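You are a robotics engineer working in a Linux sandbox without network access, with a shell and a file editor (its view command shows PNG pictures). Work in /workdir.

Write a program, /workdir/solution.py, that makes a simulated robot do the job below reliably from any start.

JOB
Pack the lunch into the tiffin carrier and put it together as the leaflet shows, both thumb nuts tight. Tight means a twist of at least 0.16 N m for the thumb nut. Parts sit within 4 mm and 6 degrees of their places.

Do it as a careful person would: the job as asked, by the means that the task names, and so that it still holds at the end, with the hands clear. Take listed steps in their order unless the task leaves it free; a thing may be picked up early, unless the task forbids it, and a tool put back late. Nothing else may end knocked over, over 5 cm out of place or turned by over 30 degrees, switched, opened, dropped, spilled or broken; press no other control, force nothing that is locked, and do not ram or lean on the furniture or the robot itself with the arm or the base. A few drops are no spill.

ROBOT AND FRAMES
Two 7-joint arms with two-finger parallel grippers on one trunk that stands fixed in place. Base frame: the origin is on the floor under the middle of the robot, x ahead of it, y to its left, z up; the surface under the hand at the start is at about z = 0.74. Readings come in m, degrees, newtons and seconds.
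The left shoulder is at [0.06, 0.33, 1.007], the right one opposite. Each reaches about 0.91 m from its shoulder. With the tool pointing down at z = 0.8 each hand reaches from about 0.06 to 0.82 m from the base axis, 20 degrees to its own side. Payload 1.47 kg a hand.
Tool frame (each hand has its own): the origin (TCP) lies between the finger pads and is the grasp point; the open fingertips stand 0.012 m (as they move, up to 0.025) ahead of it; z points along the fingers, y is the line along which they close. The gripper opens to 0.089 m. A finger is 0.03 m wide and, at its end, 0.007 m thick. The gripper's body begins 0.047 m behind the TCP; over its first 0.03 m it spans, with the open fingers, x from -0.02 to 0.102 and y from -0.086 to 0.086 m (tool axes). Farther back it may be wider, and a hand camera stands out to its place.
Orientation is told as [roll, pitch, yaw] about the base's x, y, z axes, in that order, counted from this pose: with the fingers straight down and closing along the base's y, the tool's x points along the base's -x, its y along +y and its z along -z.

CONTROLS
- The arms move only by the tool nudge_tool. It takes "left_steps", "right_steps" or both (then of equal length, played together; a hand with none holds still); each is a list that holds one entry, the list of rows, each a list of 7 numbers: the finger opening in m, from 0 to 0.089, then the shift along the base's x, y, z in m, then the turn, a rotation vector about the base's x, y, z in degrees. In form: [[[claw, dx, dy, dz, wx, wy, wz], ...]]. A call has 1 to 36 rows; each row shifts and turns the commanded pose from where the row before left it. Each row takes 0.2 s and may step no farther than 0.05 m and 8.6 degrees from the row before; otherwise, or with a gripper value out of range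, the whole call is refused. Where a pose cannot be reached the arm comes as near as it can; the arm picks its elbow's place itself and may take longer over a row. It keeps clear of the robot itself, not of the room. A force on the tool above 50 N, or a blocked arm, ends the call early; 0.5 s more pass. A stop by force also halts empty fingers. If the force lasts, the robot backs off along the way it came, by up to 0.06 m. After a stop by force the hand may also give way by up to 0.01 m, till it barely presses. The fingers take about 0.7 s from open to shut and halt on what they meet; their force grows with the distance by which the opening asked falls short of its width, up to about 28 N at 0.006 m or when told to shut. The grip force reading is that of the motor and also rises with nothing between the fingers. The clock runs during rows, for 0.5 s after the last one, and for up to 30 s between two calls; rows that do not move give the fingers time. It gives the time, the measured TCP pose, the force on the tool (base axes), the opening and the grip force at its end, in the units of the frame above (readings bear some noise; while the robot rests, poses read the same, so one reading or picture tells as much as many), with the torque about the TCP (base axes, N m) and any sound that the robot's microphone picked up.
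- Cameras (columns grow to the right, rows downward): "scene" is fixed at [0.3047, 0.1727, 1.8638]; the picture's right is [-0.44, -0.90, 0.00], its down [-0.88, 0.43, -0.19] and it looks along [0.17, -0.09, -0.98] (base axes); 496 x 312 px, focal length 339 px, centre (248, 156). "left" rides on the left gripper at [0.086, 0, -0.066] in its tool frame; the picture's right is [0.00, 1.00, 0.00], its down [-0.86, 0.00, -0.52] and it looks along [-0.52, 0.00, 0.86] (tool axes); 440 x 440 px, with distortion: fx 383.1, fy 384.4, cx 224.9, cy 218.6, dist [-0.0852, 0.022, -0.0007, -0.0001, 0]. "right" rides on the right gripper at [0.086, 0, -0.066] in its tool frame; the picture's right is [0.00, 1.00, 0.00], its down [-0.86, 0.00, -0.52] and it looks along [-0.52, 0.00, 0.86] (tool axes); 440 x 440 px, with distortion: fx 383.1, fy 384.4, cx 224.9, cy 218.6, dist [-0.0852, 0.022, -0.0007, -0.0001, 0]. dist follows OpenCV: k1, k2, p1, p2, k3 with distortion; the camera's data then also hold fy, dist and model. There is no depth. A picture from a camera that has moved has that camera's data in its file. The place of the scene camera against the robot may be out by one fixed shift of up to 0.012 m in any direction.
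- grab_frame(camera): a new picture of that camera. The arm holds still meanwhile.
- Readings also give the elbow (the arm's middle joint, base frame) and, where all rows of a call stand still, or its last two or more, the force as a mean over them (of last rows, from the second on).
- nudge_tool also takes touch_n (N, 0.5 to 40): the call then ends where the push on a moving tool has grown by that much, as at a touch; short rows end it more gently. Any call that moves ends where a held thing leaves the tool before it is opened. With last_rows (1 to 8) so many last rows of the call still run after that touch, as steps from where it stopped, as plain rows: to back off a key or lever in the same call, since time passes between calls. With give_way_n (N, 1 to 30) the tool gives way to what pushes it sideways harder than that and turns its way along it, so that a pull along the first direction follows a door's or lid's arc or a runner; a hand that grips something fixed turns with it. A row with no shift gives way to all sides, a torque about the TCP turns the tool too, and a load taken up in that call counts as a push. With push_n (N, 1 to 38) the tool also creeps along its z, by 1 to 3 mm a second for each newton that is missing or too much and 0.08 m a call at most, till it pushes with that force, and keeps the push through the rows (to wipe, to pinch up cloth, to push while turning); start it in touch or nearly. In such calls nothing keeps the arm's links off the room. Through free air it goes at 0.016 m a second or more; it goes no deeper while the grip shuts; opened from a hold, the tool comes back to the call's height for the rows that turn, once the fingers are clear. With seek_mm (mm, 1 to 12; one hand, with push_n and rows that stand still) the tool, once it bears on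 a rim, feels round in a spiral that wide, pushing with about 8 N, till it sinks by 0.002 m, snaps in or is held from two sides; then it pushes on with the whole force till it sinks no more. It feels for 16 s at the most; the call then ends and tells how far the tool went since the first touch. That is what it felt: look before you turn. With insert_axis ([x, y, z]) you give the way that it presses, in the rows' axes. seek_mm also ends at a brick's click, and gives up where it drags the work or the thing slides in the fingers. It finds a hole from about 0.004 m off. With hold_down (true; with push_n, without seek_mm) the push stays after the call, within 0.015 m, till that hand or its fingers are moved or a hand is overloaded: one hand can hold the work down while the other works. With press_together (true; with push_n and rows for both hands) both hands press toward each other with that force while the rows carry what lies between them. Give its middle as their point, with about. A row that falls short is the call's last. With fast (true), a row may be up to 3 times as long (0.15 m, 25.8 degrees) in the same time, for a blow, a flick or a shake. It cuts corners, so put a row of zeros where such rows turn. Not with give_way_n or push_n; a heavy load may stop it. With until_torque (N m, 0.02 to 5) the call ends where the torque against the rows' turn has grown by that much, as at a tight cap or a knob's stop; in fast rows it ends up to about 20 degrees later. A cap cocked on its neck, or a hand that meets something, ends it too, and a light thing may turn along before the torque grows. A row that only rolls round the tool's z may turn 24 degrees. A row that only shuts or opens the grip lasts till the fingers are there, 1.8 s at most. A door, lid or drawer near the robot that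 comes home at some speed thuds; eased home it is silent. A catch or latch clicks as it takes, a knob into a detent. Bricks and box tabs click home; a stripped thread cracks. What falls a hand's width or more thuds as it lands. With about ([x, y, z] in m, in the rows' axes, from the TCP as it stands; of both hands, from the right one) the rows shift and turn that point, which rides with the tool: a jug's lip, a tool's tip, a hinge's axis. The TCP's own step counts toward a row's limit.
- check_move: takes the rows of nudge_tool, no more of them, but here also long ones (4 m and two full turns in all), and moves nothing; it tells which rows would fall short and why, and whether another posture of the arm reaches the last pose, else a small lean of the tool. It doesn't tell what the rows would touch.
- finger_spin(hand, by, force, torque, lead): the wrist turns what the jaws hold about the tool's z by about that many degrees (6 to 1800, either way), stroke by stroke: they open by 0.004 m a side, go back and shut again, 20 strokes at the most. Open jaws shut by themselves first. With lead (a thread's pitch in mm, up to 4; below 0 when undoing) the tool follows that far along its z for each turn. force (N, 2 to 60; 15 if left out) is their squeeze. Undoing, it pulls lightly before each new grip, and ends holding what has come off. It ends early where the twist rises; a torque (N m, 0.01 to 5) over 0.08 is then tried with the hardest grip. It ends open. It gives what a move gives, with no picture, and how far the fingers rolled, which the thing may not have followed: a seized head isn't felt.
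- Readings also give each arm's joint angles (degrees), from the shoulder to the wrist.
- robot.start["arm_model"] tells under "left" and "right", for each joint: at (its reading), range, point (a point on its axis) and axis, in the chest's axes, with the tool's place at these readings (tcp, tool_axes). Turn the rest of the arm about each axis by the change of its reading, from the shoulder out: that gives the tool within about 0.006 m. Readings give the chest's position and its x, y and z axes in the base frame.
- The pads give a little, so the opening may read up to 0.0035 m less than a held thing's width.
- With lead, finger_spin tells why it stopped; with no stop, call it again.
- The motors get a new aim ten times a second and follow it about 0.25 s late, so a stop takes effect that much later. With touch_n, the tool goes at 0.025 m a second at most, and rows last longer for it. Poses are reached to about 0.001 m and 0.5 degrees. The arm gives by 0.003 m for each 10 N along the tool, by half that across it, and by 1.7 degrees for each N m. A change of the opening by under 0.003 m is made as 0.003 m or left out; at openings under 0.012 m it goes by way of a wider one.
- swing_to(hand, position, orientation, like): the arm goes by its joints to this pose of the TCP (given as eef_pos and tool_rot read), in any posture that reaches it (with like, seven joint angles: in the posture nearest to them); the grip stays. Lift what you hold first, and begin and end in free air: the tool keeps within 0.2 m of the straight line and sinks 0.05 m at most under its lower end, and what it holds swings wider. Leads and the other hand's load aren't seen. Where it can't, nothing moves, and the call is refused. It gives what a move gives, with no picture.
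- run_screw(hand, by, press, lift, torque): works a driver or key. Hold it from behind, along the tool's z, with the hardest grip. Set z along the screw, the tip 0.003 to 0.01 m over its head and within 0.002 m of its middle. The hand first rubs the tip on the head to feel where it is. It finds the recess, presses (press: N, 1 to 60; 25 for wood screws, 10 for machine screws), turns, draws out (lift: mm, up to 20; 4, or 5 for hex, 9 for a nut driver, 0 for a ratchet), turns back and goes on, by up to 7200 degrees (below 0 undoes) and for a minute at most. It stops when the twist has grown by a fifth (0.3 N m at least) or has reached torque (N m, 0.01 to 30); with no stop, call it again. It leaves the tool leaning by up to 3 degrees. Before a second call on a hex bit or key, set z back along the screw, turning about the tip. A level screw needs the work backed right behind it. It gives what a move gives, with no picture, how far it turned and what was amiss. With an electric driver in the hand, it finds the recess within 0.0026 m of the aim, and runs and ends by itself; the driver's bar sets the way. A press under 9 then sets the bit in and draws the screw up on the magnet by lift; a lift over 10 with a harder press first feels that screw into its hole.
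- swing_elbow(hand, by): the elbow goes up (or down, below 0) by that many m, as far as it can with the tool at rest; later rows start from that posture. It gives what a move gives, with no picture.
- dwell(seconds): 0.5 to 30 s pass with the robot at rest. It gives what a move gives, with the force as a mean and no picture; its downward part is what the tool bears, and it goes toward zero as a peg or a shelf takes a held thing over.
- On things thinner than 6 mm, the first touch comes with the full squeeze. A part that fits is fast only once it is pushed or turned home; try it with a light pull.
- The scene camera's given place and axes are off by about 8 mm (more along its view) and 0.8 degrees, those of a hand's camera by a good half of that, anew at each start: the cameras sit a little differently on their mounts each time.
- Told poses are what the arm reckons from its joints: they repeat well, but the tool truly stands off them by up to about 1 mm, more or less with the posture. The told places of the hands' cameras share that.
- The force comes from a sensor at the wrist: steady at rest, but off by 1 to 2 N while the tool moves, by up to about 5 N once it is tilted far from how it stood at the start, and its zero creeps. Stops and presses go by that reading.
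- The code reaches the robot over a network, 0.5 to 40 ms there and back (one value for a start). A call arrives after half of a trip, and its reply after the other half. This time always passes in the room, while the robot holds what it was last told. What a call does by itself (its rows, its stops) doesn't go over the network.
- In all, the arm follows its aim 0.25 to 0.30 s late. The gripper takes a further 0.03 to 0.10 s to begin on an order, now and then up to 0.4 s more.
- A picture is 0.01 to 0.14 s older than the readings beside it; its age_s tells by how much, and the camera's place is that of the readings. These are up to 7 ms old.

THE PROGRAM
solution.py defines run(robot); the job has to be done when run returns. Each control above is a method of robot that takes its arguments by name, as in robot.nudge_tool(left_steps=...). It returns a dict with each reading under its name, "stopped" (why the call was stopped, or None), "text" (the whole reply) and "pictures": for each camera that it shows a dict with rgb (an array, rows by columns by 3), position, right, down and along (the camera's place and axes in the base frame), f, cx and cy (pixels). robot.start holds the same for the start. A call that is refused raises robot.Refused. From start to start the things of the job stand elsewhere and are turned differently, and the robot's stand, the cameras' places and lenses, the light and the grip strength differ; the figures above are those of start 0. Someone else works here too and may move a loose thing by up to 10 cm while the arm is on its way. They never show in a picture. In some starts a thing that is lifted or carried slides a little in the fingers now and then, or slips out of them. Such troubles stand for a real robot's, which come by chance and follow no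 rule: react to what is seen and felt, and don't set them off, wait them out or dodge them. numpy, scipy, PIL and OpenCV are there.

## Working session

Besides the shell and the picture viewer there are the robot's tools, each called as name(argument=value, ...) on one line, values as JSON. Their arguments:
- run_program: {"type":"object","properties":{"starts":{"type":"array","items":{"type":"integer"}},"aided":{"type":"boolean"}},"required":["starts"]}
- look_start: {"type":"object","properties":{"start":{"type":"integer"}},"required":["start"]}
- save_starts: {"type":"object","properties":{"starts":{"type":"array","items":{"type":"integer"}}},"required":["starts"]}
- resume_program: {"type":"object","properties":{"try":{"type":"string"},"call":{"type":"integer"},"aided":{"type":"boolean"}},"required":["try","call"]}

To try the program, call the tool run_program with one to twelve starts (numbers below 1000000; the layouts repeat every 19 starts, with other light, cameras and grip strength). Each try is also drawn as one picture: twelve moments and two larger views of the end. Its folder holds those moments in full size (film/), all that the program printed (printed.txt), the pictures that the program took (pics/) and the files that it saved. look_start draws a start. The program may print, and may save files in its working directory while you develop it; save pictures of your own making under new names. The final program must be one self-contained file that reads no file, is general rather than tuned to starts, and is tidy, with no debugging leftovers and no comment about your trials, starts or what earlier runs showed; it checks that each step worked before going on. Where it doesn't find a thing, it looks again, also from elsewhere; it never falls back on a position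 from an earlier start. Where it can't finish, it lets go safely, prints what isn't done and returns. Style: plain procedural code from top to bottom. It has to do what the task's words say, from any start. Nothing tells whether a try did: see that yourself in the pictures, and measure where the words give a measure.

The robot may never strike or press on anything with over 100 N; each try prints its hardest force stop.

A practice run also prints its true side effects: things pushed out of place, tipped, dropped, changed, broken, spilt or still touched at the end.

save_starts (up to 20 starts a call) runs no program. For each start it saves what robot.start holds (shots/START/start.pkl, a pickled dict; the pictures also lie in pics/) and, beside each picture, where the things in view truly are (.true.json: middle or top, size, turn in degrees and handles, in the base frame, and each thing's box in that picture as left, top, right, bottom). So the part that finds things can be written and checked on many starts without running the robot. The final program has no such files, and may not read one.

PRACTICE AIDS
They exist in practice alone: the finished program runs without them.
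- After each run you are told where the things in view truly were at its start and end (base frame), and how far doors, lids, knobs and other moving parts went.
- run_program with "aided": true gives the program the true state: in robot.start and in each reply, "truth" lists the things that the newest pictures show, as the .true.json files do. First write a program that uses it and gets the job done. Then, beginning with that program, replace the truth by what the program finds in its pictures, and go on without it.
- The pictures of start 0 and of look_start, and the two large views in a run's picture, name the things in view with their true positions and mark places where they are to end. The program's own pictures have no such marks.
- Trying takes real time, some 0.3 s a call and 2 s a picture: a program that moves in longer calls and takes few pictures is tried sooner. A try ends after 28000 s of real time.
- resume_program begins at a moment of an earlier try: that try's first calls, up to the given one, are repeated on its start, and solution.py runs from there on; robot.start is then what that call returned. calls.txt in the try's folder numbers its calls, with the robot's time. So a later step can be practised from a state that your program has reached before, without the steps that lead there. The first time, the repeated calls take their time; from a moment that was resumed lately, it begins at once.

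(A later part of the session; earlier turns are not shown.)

```bash
cd /workdir && c(){ cut -c1-170 runs/017_start$1/dbg.txt | awk -v a=$2 -v b=$3 '$1>=a && $1<=b'; }; echo S3; c 3 825 965; echo S4; c 4 1150 1215; echo S6; c 6 1195 1260;  echo S0; c 0 900 1180 | grep -v carrier
```

```text
S3
 827 1052s carrier right 139 [0.4163 0.1188 0.74  ] 99.94 m0.47/0.40  [ 0.3 -0.2  0.2] y-1.1 t0/0
 833 1060s look right nut 1 at [ 0.261 -0.22   0.747] err [0.3 0.1 0. ] y0.0 t0/0
 853 1089s take right nut 1 move True c0.87 at [ 0.261 -0.22   0.747] err [0.3 0.  0. ] y0.0 t0/0 gap 0.0239 25.2
 857 1095s held 142 moved [-0.1  0.  -0.8] [-0.   0.1 -0. ] m0.82  [ 0.5  0.6 -1.3] y0.0 t0/0
 867 1106s   lower 28.0 left 1.0 z 0.7802 [-0.6, 0.8, 0.9] [-0.1, -0.09, -0.01]
 874 1115s put nut 1 [ 0.512 -0.078  0.75 ]
 883 1126s carrier right 146 [0.4172 0.119  0.74  ] 100.60 m0.55/0.39  [ 1.2 -0.   0.2] y-0.4 t0/0
 889 1131s look right nut 1 at [ 0.512 -0.077  0.757] err [0.5 0.6 0. ] y0.0 t0/0
 909 1156s take right nut 1 fit True c0.00 at [ 0.513 -0.078  0.757] err [0.6 0.5 0. ] y0.0 t0/0 gap 0.0239 24.8
 912 1158s held 149 moved [ 0.5 -0.4 -0. ] [-0.  -1.2 -0. ] m0.94  [-0.   0.9  0.2] y0.0 t1/0
 912 1158s   seen 0.80
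 922 1168s   lower 10.5 left 3.2 z 0.9628 [-0.6, 0.9, -1.2] [0.01, -0.02, 0.02]
 925 1170s held 150 moved [0.2 0.3 0.3] [-0.  -0.1  0. ] m0.94  [0.2 0.8 0.2] y0.0 t0/1
 935 1180s   lower 10.5 left 4.1 z 0.9639 [-0.9, 0.5, -0.5] [-0.02, 0.02, 0.02]
 938 1182s held 151 moved [ 0.   0.1 -0.1] [-0.  -0.1  0. ] m0.92  [ 0.3  0.5 -0.4] y0.0 t0/1
 948 1192s   lower 10.5 left -0.5 z 0.9588 [0.2, 0.2, -0.9] [-0.02, 0.01, 0.01]
 949 1193s   lower 4.0 left 3.1 z 0.9579 [0.0, 0.4, -0.9] [-0.03, -0.02, 0.02]
 959 1263s   spin 1050.0 [0.4307, 0.0427, 0.9564] [-0.03, -0.06, 0.01] [-0.4, 0.1, -0.4]
 960 1323s   spin 900.0 [0.4299, 0.0409, 0.9546] [-0.03, -0.04, 0.02] [-0.2, 0.1, 0.1]
 961 1395s   stop finger_spin the grip shut on nothing
 961 1395s   spin 422.0 [0.4274, 0.0429, 0.9519] [-0.01, -0.07, 0.01] [-0.5, -0.1, 0.0]
 961 1395s ** Setback: the nut did not come tight: the grip shut on nothing.
S4
1150 1454s carrier right 182 [0.5422 0.0824 0.74  ] 118.81 m0.48/0.55  [ 0.2 -0.6  0.2] y0.8 t0/0
1150 1454s confirm handle m0.83 fit [-0.  -1.4 -0.1] -0 t1 seat  [-0.8 -0.6  0. ] y-0.2 t0/0
1150 1454s == install('nut 1',)
1159 1465s carrier right 185 [0.5427 0.0826 0.74  ] 119.07 m0.56/0.56  [ 0.7 -0.4  0.2] y1.1 t0/0
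1165 1472s look right nut 1 at [ 0.576 -0.43   0.747] err [-0.1 -0.9  0. ] y0.0 t0/0
1185 1496s take right nut 1 fit True c0.00 at [ 0.576 -0.43   0.747] err [-0.1 -0.8  0. ] y0.0 t0/0 gap 0.0235 22.1
1188 1498s held 188 moved [ 0.4 -0.4  1.2] [ 0.1 -1.6 -0. ] m0.94  [0.5 0.3 0.9] y0.0 t2/0
1188 1498s   seen 0.70
1198 1509s   lower 10.5 left 0.2 z 0.9591 [-0.5, 0.1, -0.5] [0.02, -0.11, -0.02]
1199 1510s   lower 4.9 left 3.7 z 0.9579 [-0.6, -0.1, -0.2] [0.04, -0.09, -0.02]
1209 1578s   spin 1060.0 [0.5793, 0.0152, 0.9581] [0.03, -0.1, -0.03] [-0.3, -0.4, -0.4]
1210 1646s   spin 1080.0 [0.5784, 0.0154, 0.9561] [0.01, -0.1, -0.03] [-0.4, -0.2, -0.1]
1211 1691s   stop finger_spin the grip shut on nothing
1211 1691s   spin 144.0 [0.572, 0.0165, 0.9561] [-0.01, -0.11, -0.03] [-0.4, -0.1, 0.0]
1211 1691s ** Setback: the nut did not come tight: the grip shut on nothing.
S6
1205 1519s take right nut 1 fit True c0.01 at [ 0.458 -0.148  0.747] err [-0.4 -0.1  0. ] y0.0 t0/0 gap 0.024 23.8
1208 1521s held 220 moved [1.  0.  0.8] [ 0.1 -1.3 -0. ] m0.93  [ 0.1 -0.   1.1] y0.0 t1/0
1208 1521s   seen 0.80
1218 1531s   lower 10.5 left 4.4 z 0.963 [0.6, 0.1, -0.2] [-0.02, 0.02, -0.02]
1221 1533s held 221 moved [0.4 0.2 0.4] [-0.  -0.4  0. ] m0.92  [0.3 0.7 1. ] y0.0 t1/1
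1231 1544s   lower 10.5 left -1.4 z 0.9573 [-0.6, -1.0, -1.5] [-0.01, 0.01, -0.03]
1232 1545s   lower 3.8 left 3.8 z 0.9573 [-0.4, -0.3, 0.2] [-0.02, -0.02, -0.02]
1242 1614s   spin 1070.0 [0.5507, -0.0411, 0.956] [-0.01, 0.03, -0.03] [0.2, 0.0, 0.1]
1243 1683s   spin 1080.0 [0.5495, -0.0427, 0.9533] [0.01, 0.05, -0.04] [0.2, -0.2, 0.2]
1244 1707s   stop finger_spin the twist at the wrist rose to the torque asked for
1244 1707s   spin 96.0 [0.5507, -0.0401, 0.9537] [-0.04, 0.06, -0.03] [0.3, 0.1, 0.2]
1256 1720s confirm nut 1 m0.17 fit [   9.4  268.3 -183. ] 111 t0 seat  [-11.3 -41.6  -0. ] y0.0 t0/0
1256 1720s ** Setback: the carrier is not where it was.
S0
 900 1146s held 150 moved [0.4 0.3 0.2] [ 0.1 -0.1  0. ] m0.95  [-1.  -0.  -1.4] y0.4 t0/0
 910 1157s   lower 10.5 left 1.4 z 1.015 [0.2, 0.1, -1.5] [0.01, 0.02, -0.01]
 913 1163s   lower 52.6 left 2.2 z 0.9643 [0.6, 0.0, 1.9] [-0.18, 0.09, -0.08]
 927 1180s confirm handle m0.76 fit [-0.8 -0.4 -0.1] -0 t1 seat  [-0.2  1.2  0. ] y0.1 t0/0
 927 1180s == install('nut 1',)
 942 1199s look right nut 1 at [ 0.747 -0.041  0.747] err [-0.6  0.5  0. ] y0.0 t0/0
 962 1225s take right nut 1 move True c0.57 at [ 0.748 -0.04   0.747] err [-0.3  0.7  0. ] y0.0 t0/0 gap 0.0236 27.6
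 966 1230s held 160 moved [-0.4  0.2 -0.9] [-0.1 -1.2 -0. ] m0.98  [-0.2  0.4 -0.8] y0.0 t1/0
 976 1242s   lower 28.0 left 2.6 z 0.7787 [0.6, 0.7, -0.6] [-0.06, 0.04, -0.01]
 983 1251s put nut 1 [ 0.56  -0.222  0.75 ]
 998 1268s look right nut 1 at [ 0.56  -0.221  0.757] err [-0.7  0.6  0. ] y0.0 t0/0
1012 1288s take right nut 1 fit True c0.00 at [ 0.56  -0.222  0.757] err [-0.7  0.5  0. ] y0.0 t0/0 gap 0.0236 28.2
1015 1290s held 167 moved [ 0.6  0.6 -0.1] [ 0.  -1.1 -0. ] m0.98  [-0.1  0.1 -0. ] y0.0 t1/0
1015 1290s   seen 0.87
1025 1300s   lower 10.5 left 4.5 z 0.9644 [-0.5, 0.3, -1.0] [-0.07, 0.05, 0.0]
1028 1302s held 168 moved [-0.1  0.3  0.3] [-0.  -0.1  0. ] m0.92  [-0.  -0.1 -0.3] y0.0 t0/1
1038 1312s   lower 10.5 left 5.3 z 0.9649 [0.3, 0.1, -0.6] [-0.01, 0.06, 0.01]
1041 1314s held 169 moved [ 0.2 -0.2 -0.1] [-0.1 -0.1  0. ] m0.94  [-0.2  0.6 -0.6] y0.0 t0/1
1051 1324s   lower 10.5 left 5.5 z 0.9646 [0.2, 0.1, -1.2] [-0.08, 0.07, 0.01]
1054 1325s held 170 moved [-0.1  0.   0.1] [ 0.2  0.5 -0. ] m0.94  [-0.1  0.4 -0.1] y0.0 t1/2
1064 1336s   lower 10.5 left 3.4 z 0.9632 [0.0, -0.2, -0.9] [-0.05, 0.1, 0.01]
1067 1337s held 171 moved [-0.  -0.2 -0.2] [ 0.   0.7 -0. ] m0.96  [-0.2 -0.2 -0.3] y0.0 t1/2
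1073 1344s   lower 10.5 left -0.0 z 0.9598 [0.2, 0.4, -1.4] [-0.04, 0.05, 0.01]
1074 1346s   lower 4.9 left 2.7 z 0.9576 [0.2, 0.5, -0.7] [-0.1, 0.05, 0.0]
1084 1414s   spin 1070.0 [0.567, -0.0565, 0.9556] [-0.03, 0.08, 0.0] [0.4, 0.4, -0.9]
1085 1483s   spin 1080.0 [0.5684, -0.0568, 0.9535] [-0.03, 0.06, 0.0] [0.3, 0.4, -1.1]
1086 1505s   stop finger_spin the twist at the wrist rose to the torque asked for
1086 1505s   spin 47.0 [0.5684, -0.057, 0.9535] [-0.04, 0.06, 0.01] [0.3, 0.5, -0.9]
1098 1520s confirm nut 1 m0.92 fit [-0.1  0.  -0.6] -0 t1 seat  [0.  0.5 0. ] y0.0 t0/0
1098 1520s == install('nut 2',)
1113 1536s look right nut 2 at [ 0.584 -0.136  0.757] err [0.1 0.6 0. ] y0.0 t0/0
1133 1562s take right nut 2 fit True c0.18 at [ 0.584 -0.136  0.757] err [0.2 0.6 0. ] y0.0 t0/0 gap 0.024 28.1
1136 1566s held 181 moved [ 0.1  1.  -0.2] [-0. -1. -0.] m0.96  [-0.1  0.6  0. ] y0.0 t1/0
1136 1566s   seen 0.68
1146 1577s   lower 10.5 left -0.8 z 0.9605 [0.2, 0.1, -1.4] [0.01, 0.05, 0.01]
1147 1578s   lower 4.4 left 2.9 z 0.959 [0.2, 0.5, -1.3] [-0.04, 0.06, 0.02]
1157 1647s   spin 1060.0 [0.5504, 0.0977, 0.9546] [-0.04, 0.04, 0.0] [0.1, 0.5, -1.4]
1158 1708s   spin 900.0 [0.5505, 0.0987, 0.9512] [-0.07, 0.02, 0.0] [0.0, 0.7, -1.3]
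1159 1742s   stop finger_spin the twist at the wrist rose to the torque asked for
1159 1742s   spin 182.0 [0.5506, 0.0982, 0.9502] [-0.07, 0.03, 0.01] [0.1, 0.7, -1.2]
1171 1756s confirm nut 2 m0.88 fit [-0.3 -0.4 -0.4] -1 t1 seat  [-0.7  0.6  0. ] y0.0 t0/0
1176 1765s == end 2894 s real, 53 s cpu
```

View /workdir/runs/017_start3/film.png

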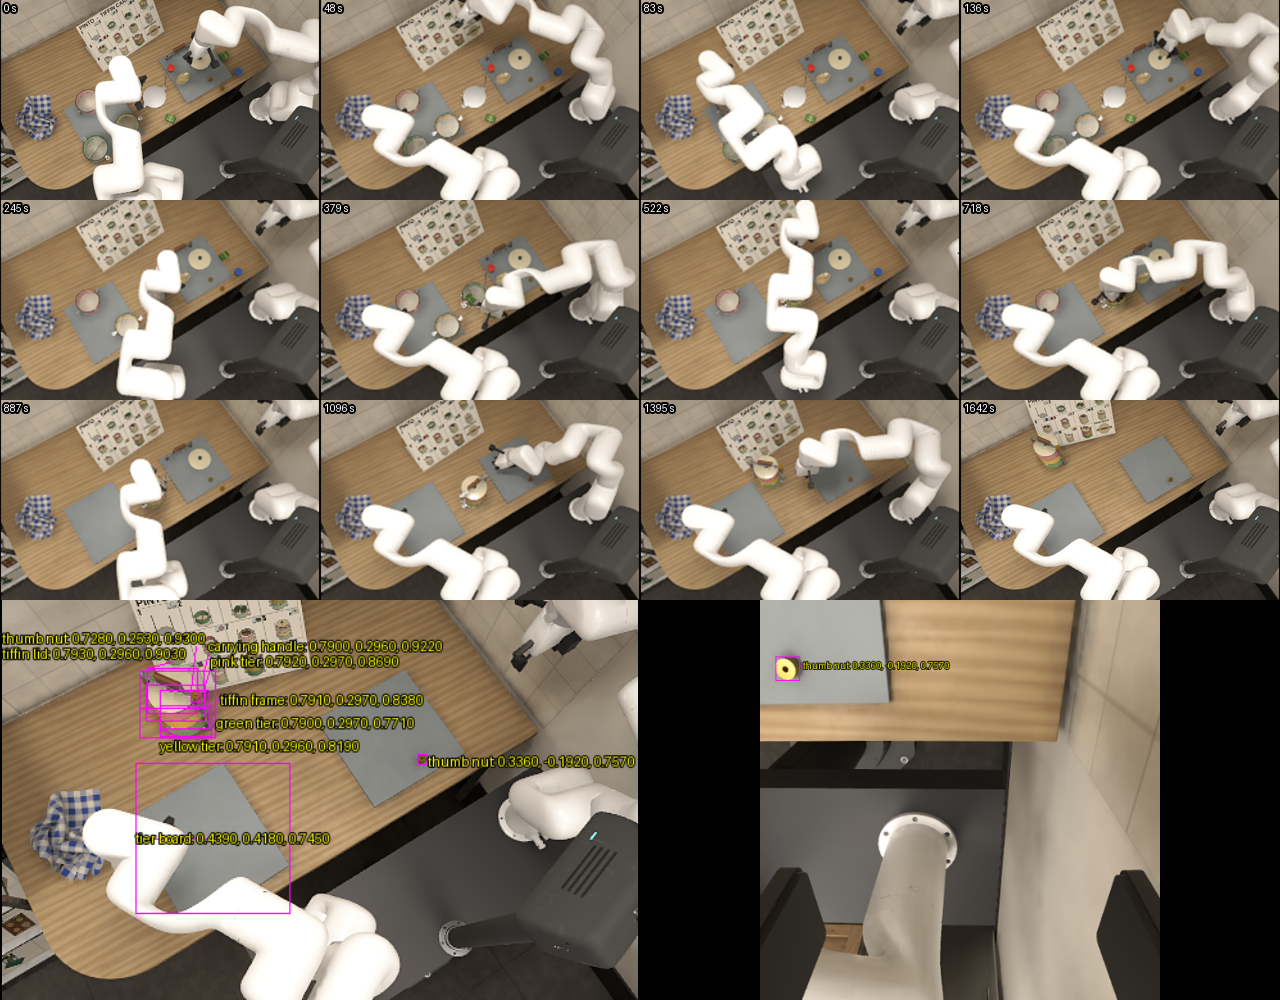

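```bash
cd /workdir && wc -l src/*.py && cat src/g_job.py
```

```text
  351 src/a_base.py
   59 src/b_camera.py
  212 src/c_edges.py
  227 src/d_find.py
  132 src/e_look.py
  211 src/f_handle.py
  295 src/g_job.py
   61 src/z_collect.py
   81 src/z_debug.py
 1629 total


# ---------------------------------------------------------------- putting parts in

HOPS = [(0, 0, 0)] + [hop for size in (1, 2) for hop in (
    *[(*point[:2], 0) for point in ring(0.0012 * size, 0, 6)], (0, 0.0006 * size, 0.45 * size), (0, -0.0006 * size, 0.45 * size),
    (0, 0.0006 * size, -0.45 * size), (0, -0.0006 * size, -0.45 * size))]
HOLE_HEIGHT = {"tier": 0.036, "handle": 0.0, "nut": 0.0}
SIDEWAYS = {"parcel": 0.0285, "pot": 0.028, "nut": ROD_OFFSET}
PARCEL_ROLL = shift(z=0.0165) @ turn(x=7) @ shift(z=-0.014)  # lets the camera's strut pass the rod
TIGHT = 0.21


def seats(name):
    """The free places for a part, in the frame's axes."""
    kind = kind_of(name)
    taken = [seat[:3, 3] for other, seat in STATE["packed"].items() if kind_of(other) == kind and kind in SIDEWAYS]
    places = [turn(z=angle) @ shift(SIDEWAYS.get(kind, 0.0), 0, SEATS[name]) for angle in (0, 180)]
    places = [place for place in places if all(length(place[:3, 3] - spot) > 0.03 for spot in taken)]
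    return [place @ turn(z=angle) for place in places for angle in (range(0, 360, 30) if kind in ("lid", "nut") else (0,))]


def best_seat(hold):
    """The place that the hand serves most easily with this grip, or None."""
    options = []
    for seat in seats(hold["name"]):
        pose = PLACES["frame"] @ seat @ hold["grip"]
        if reachable(hold["hand"], pose) and reachable(hold["hand"], shift(z=max(0.0, carry_height(hold) - pose[2, 3])) @ pose):
            options.append((abs(posture(hold["hand"], pose)[0][6]) + 300 * length((pose[:3, 3] - PLACES[hold["name"]][:3, 3])[:2]), seat))
    return min(options, key=lambda option: option[0])[1] if options else None


def plan(name, hands, keep_clear=None):
    """A way to take a part and where to bring it: to its seat if one grip serves for that, else to a free spot."""
    options = holds(name, hands)
    for hold in options if keep_clear is None else ():
        seat = best_seat(hold) if hold["use"] == "fit" else None
        if seat is not None:
            return hold, seat, None
    for hold in options[:12]:
        rest = free_rest(hold, np.vstack([PLACES["frame"][:3, 3], *([] if keep_clear is None else [keep_clear])]))
        if rest is not None:
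            return hold, None, rest
    raise Setback(f"there is no way to take the {name}")


def carrier_seen(hold, view):
    """How well the carrier shows at its place, beside the held part."""
    hidden = outline_mask(view, apply(view["tool"] @ inverse(hold["grip"]), SHAPES[kind_of(hold["name"])]))
    return edge_score([{**view, "free": view["free"] & (hidden == 0)}], PLACES["frame"], edges_of("frame"), 2.0)


def bring_over(hold, goal):
    """Carries a part to above its place, and checks there how it is held and that the carrier has not moved."""
    pose = goal @ hold["grip"]
    travel(hold["hand"], shift(z=max(0.0, carry_height(hold) - pose[2, 3])) @ pose, carry_height(hold))
    if carrier_seen(hold, measure_hold(hold)) < 0.0:
        raise Setback("the carrier has moved")


def thread_on(hold, goal):
    """Brings the holes of a part onto the rods, trying round about if it stands on their tips."""
    hand = hold["hand"]
    entry = shift(z=ROD_TOP - SEATS[hold["name"]] - HOLE_HEIGHT[kind_of(hold["name"])] + 0.005)
    for x, y, angle in HOPS:
        settle(hand, entry @ goal @ shift(x, y) @ turn(z=angle) @ hold["grip"])
        if lower(hand, 0.0105) < 0.002:
            return
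        move(hand, shift(z=0.007) @ tool_pose(hand))
        measure_hold(hold)
    raise Setback(f"the {hold['name']} does not go onto the rods")


def height_left(hold, goal):
    return tool_pose(hold["hand"])[2, 3] - (goal @ hold["grip"])[2, 3]


def slide_home(hold, goal):
    """Lowers a part onto its seat; where it catches on the way, the hand gives way to the side."""
    hand = hold["hand"]
    for x, y, _ in HOPS[:7]:
        move(hand, shift(x / 2, y / 2) @ tool_pose(hand))
        lower(hand, height_left(hold, goal) + 0.003, 5)
        if height_left(hold, goal) > 0.0015:
            measure_hold(hold)
        if height_left(hold, goal) < 0.0025:
            return
        move(hand, shift(-x / 2, -y / 2, 0.002) @ tool_pose(hand))
    raise Setback(f"the {hold['name']} does not go down onto its seat")


def lay_in(hold, goal):
    """Lays food or the lid in from above."""
    name, hand = hold["name"], hold["hand"]
    settle(hand, shift(z=max(0.02, 0.95 - (goal @ hold["grip"])[2, 3])) @ goal @ hold["grip"])
    if name == "lid":
        slide_home(hold, goal)
    elif lower(hand, height_left(hold, goal) + 0.002 * (kind_of(name) == "pot")) > 0.014:
        raise Setback(f"the {name} does not go into its tier")


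def spin_tight(hand):
    for _ in range(6):
        stopped = command("finger_spin", hand=hand, by=1800, lead=1.0, torque=TIGHT, force=15)
        STATE["opening"][hand] = gap(hand)
        if stopped:
            break
    if "torque asked for" not in str(stopped):
        raise Setback(f"the nut did not come tight: {stopped}")


def screw_on(hold, goal):
    hand = hold["hand"]
    lower(hand, height_left(hold, goal) - 0.003, 2.5)
    set_opening(hand, 0.03)
    STATE["hold"] = None
    nut = tool_pose(hand) @ inverse(hold["grip"])
    settle(hand, tool((*nut[:2, 3], nut[2, 3] + 0.029), heading_of(tool_pose(hand)[:3, 0])))
    spin_tight(hand)
    move(hand, shift(z=0.03) @ tool_pose(hand), step=0.01)
    rise(hand)
    set_opening(hand, IDLE_OPENING)


def confirm(name, seat, hand):
    """Checks in new pictures that a part sits at its place, and notes it as packed."""
    STATE["packed"][name] = seat
    try:
        views = measure_carrier(hand)
        goal = PLACES["frame"] @ seat
        views = prepared(name, views, middle(name, goal))
        pose = fit_edges(views, goal, edges_of(name), LEVEL if kind_of(name) in TINTS else FREE, (8, 6, 4, 3, 2.5))
        miss = inverse(goal) @ pose
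        turned = 0 if kind_of(name) in ROUND else abs(heading_of(miss[:3, 0]))
        distance, angle = (0.005, 10) if kind_of(name) in TINTS else (0.004, 6)
        if match(name, views, pose) < 0.35 or length(miss[:3, 3] * (1, 1, 1.6)) > distance or max(turned, tilt_of(miss)) > angle:
            raise Setback(f"the {name} does not sit at its place")
    except Setback:
        del STATE["packed"][name]
        raise


def install(name):
    """Brings a part to its place in the carrier, by way of a free spot if it needs another grip."""
    if not STATE["packed"]:
        stand_frame()
    for _ in range(6):
        hand = plan(name, HANDS)[0]["hand"]
        measure_carrier(hand)
        views = look_at(hand, name)
        hold, seat, rest = plan(name, HANDS)
        if hold["hand"] != hand or not take(hold, views):
            continue
        if seat is None:
            put_down(hold, rest)
            continue
        goal = PLACES["frame"] @ seat @ (PARCEL_ROLL if kind_of(name) == "parcel" else np.eye(4))
        bring_over(hold, goal)
        if kind_of(name) in HOLE_HEIGHT:
            thread_on(hold, goal)
        if kind_of(name) == "nut":
            screw_on(hold, goal)
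        else:
            (slide_home if kind_of(name) in HOLE_HEIGHT else lay_in)(hold, goal)
            let_go(hold, goal)
        return confirm(name, seat, hand)
    raise Setback(f"the {name} could not be taken in a useful way")


# ---------------------------------------------------------------- making room

def workable(pose):
    """True if both hands can serve a carrier that stands at this pose."""
    return all(reachable(hand, tool(apply(pose, np.array([side * ROD_OFFSET, 0, 0.26])), heading_of(side * pose[:3, 0])))
               and reachable(hand, tool(pose[:3, 3] + 0.29 * UP, heading_of(pose[:3, 0]) + 90 * side + 90))
               for hand in HANDS for side in (1, -1))


def stands_level(pose):
    foot = apply(pose, SHAPES["frame"][:64])
    margin = 0.0 if pose is PLACES["frame"] else 0.008
    return tilt_of(pose) < 1 and np.ptp(np.r_[table_height(foot, margin), table_height(foot[:48], -0.02)]) == 0


def in_the_way(spot):
    return [name for name in SEATS if distance_to(spot[None], cloud_of(name))[0] < (0.09 if kind_of(name) in ("tier", "lid") else 0.11)]


def work_place():
    """Where the carrier is best put together: within the reach of both hands, with as little as may be to move for it."""
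    options = []
    poses = [PLACES["frame"]] + [shift(*spot) @ turn(z=90 + np.clip(350 * spot[1], -35, 35)) for spot in level_spots(0.07)]
    for pose in poses:
        reach = max(length((pose[:3, 3] - SHOULDER[hand])[:2]) for hand in HANDS)
        if reach < 0.68 and stands_level(pose):
            moves = sum(1 if kind_of(name) in ("parcel", "pot", "nut", "noodles") else 2.5 for name in in_the_way(pose[:3, 3]))
            options.append((moves + (pose is not PLACES["frame"]) + 20 * max(0, reach - 0.57) + 9 * (not workable(pose)), pose))
    return min(options, key=lambda option: option[0])[1]


def set_aside(name, spot):
    for _ in range(4):
        if name not in in_the_way(spot):
            return
        hand = plan(name, HANDS, spot)[0]["hand"]
        views = look_at(hand, name)
        hold, _, rest = plan(name, HANDS, spot)
        if hold["hand"] == hand and take(hold, views):
            put_down(hold, rest)
    raise Setback(f"the {name} is still in the way")


def frame_move(goal):
    """A grip on a rod with which the frame can be brought to a pose, and that pose (or the same turned about)."""
    cloud = obstacles("frame")
    options = [(hold["cost"] + effort(hold["hand"], end @ hold["grip"], 0.024, cloud), hold, end)
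               for hold in holds("frame", HANDS) for end in (goal, goal @ turn(z=180))]
    cost, hold, end = min(options, key=lambda option: option[0], default=(np.inf, None, None))
    if cost == np.inf:
        raise Setback("there is no way to move the frame")
    return hold, end


def stand_frame():
    """Stands the frame where both hands can work on it, with room round it."""
    goal = work_place()
    moving = goal is not PLACES["frame"]
    for name in in_the_way(goal[:3, 3]):
        set_aside(name, goal[:3, 3])
    if moving:
        views = look_at(frame_move(goal)[0]["hand"], "frame")
        hold, end = frame_move(goal)
        if not take(hold, views):
            raise Setback("the frame has moved")
        put_down(hold, end)


# ---------------------------------------------------------------- the job

def free_hands():
    """Sets down what is held, and lifts both hands clear."""
    hold = STATE.get("hold")
    if hold and holding(hold["hand"]):
        rise(hold["hand"], carry_height(hold))
        rest = free_rest(hold, PLACES["frame"][None, :3, 3]) if hold["name"] != "frame" else None
        try:
            put_down(hold, hold["part"] if rest is None else rest)
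        except Setback:
            lower(hold["hand"], (tool_pose(hold["hand"]) @ inverse(hold["grip"]))[2, 3] - TABLE)
    STATE["hold"] = None
    for hand in HANDS:
        set_opening(hand, min(IDLE_OPENING, max(gap(hand) + 0.006, 0.015)))
        rise(hand)
        set_opening(hand, IDLE_OPENING)


def take_stock():
    views = survey()
    map_table(views)
    if STATE["packed"]:
        find_carrier(views, TABLE_AREA)
    find_loose_parts(views)


def persist(step, *arguments):
    """Does a step; after a setback it frees the hands, looks round and tries again."""
    for attempt in range(5):
        try:
            if attempt:
                free_hands()
            if attempt and step is not explore:
                take_stock()
            return step(*arguments)
        except Setback as setback:
            print(f"Setback: {setback}.")
    raise Setback(f"gave up after {attempt + 1} attempts")


def run(robot):
    STATE.update(robot=robot, reading=robot.start, hold=None)
    for hand in HANDS:
        set_opening(hand, IDLE_OPENING)
    try:
        persist(explore)
        for name in SEATS:
            persist(install, name)
        print("The carrier is packed and both nuts are tight.")
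    except Setback as setback:
        print(f"Not done ({setback}):", ", ".join(name for name in SEATS if name not in STATE["packed"]))
    try:
        free_hands()
        for hand in HANDS:
            park(hand)
    except Setback as setback:
        print(f"The hands are not parked: {setback}.")
```

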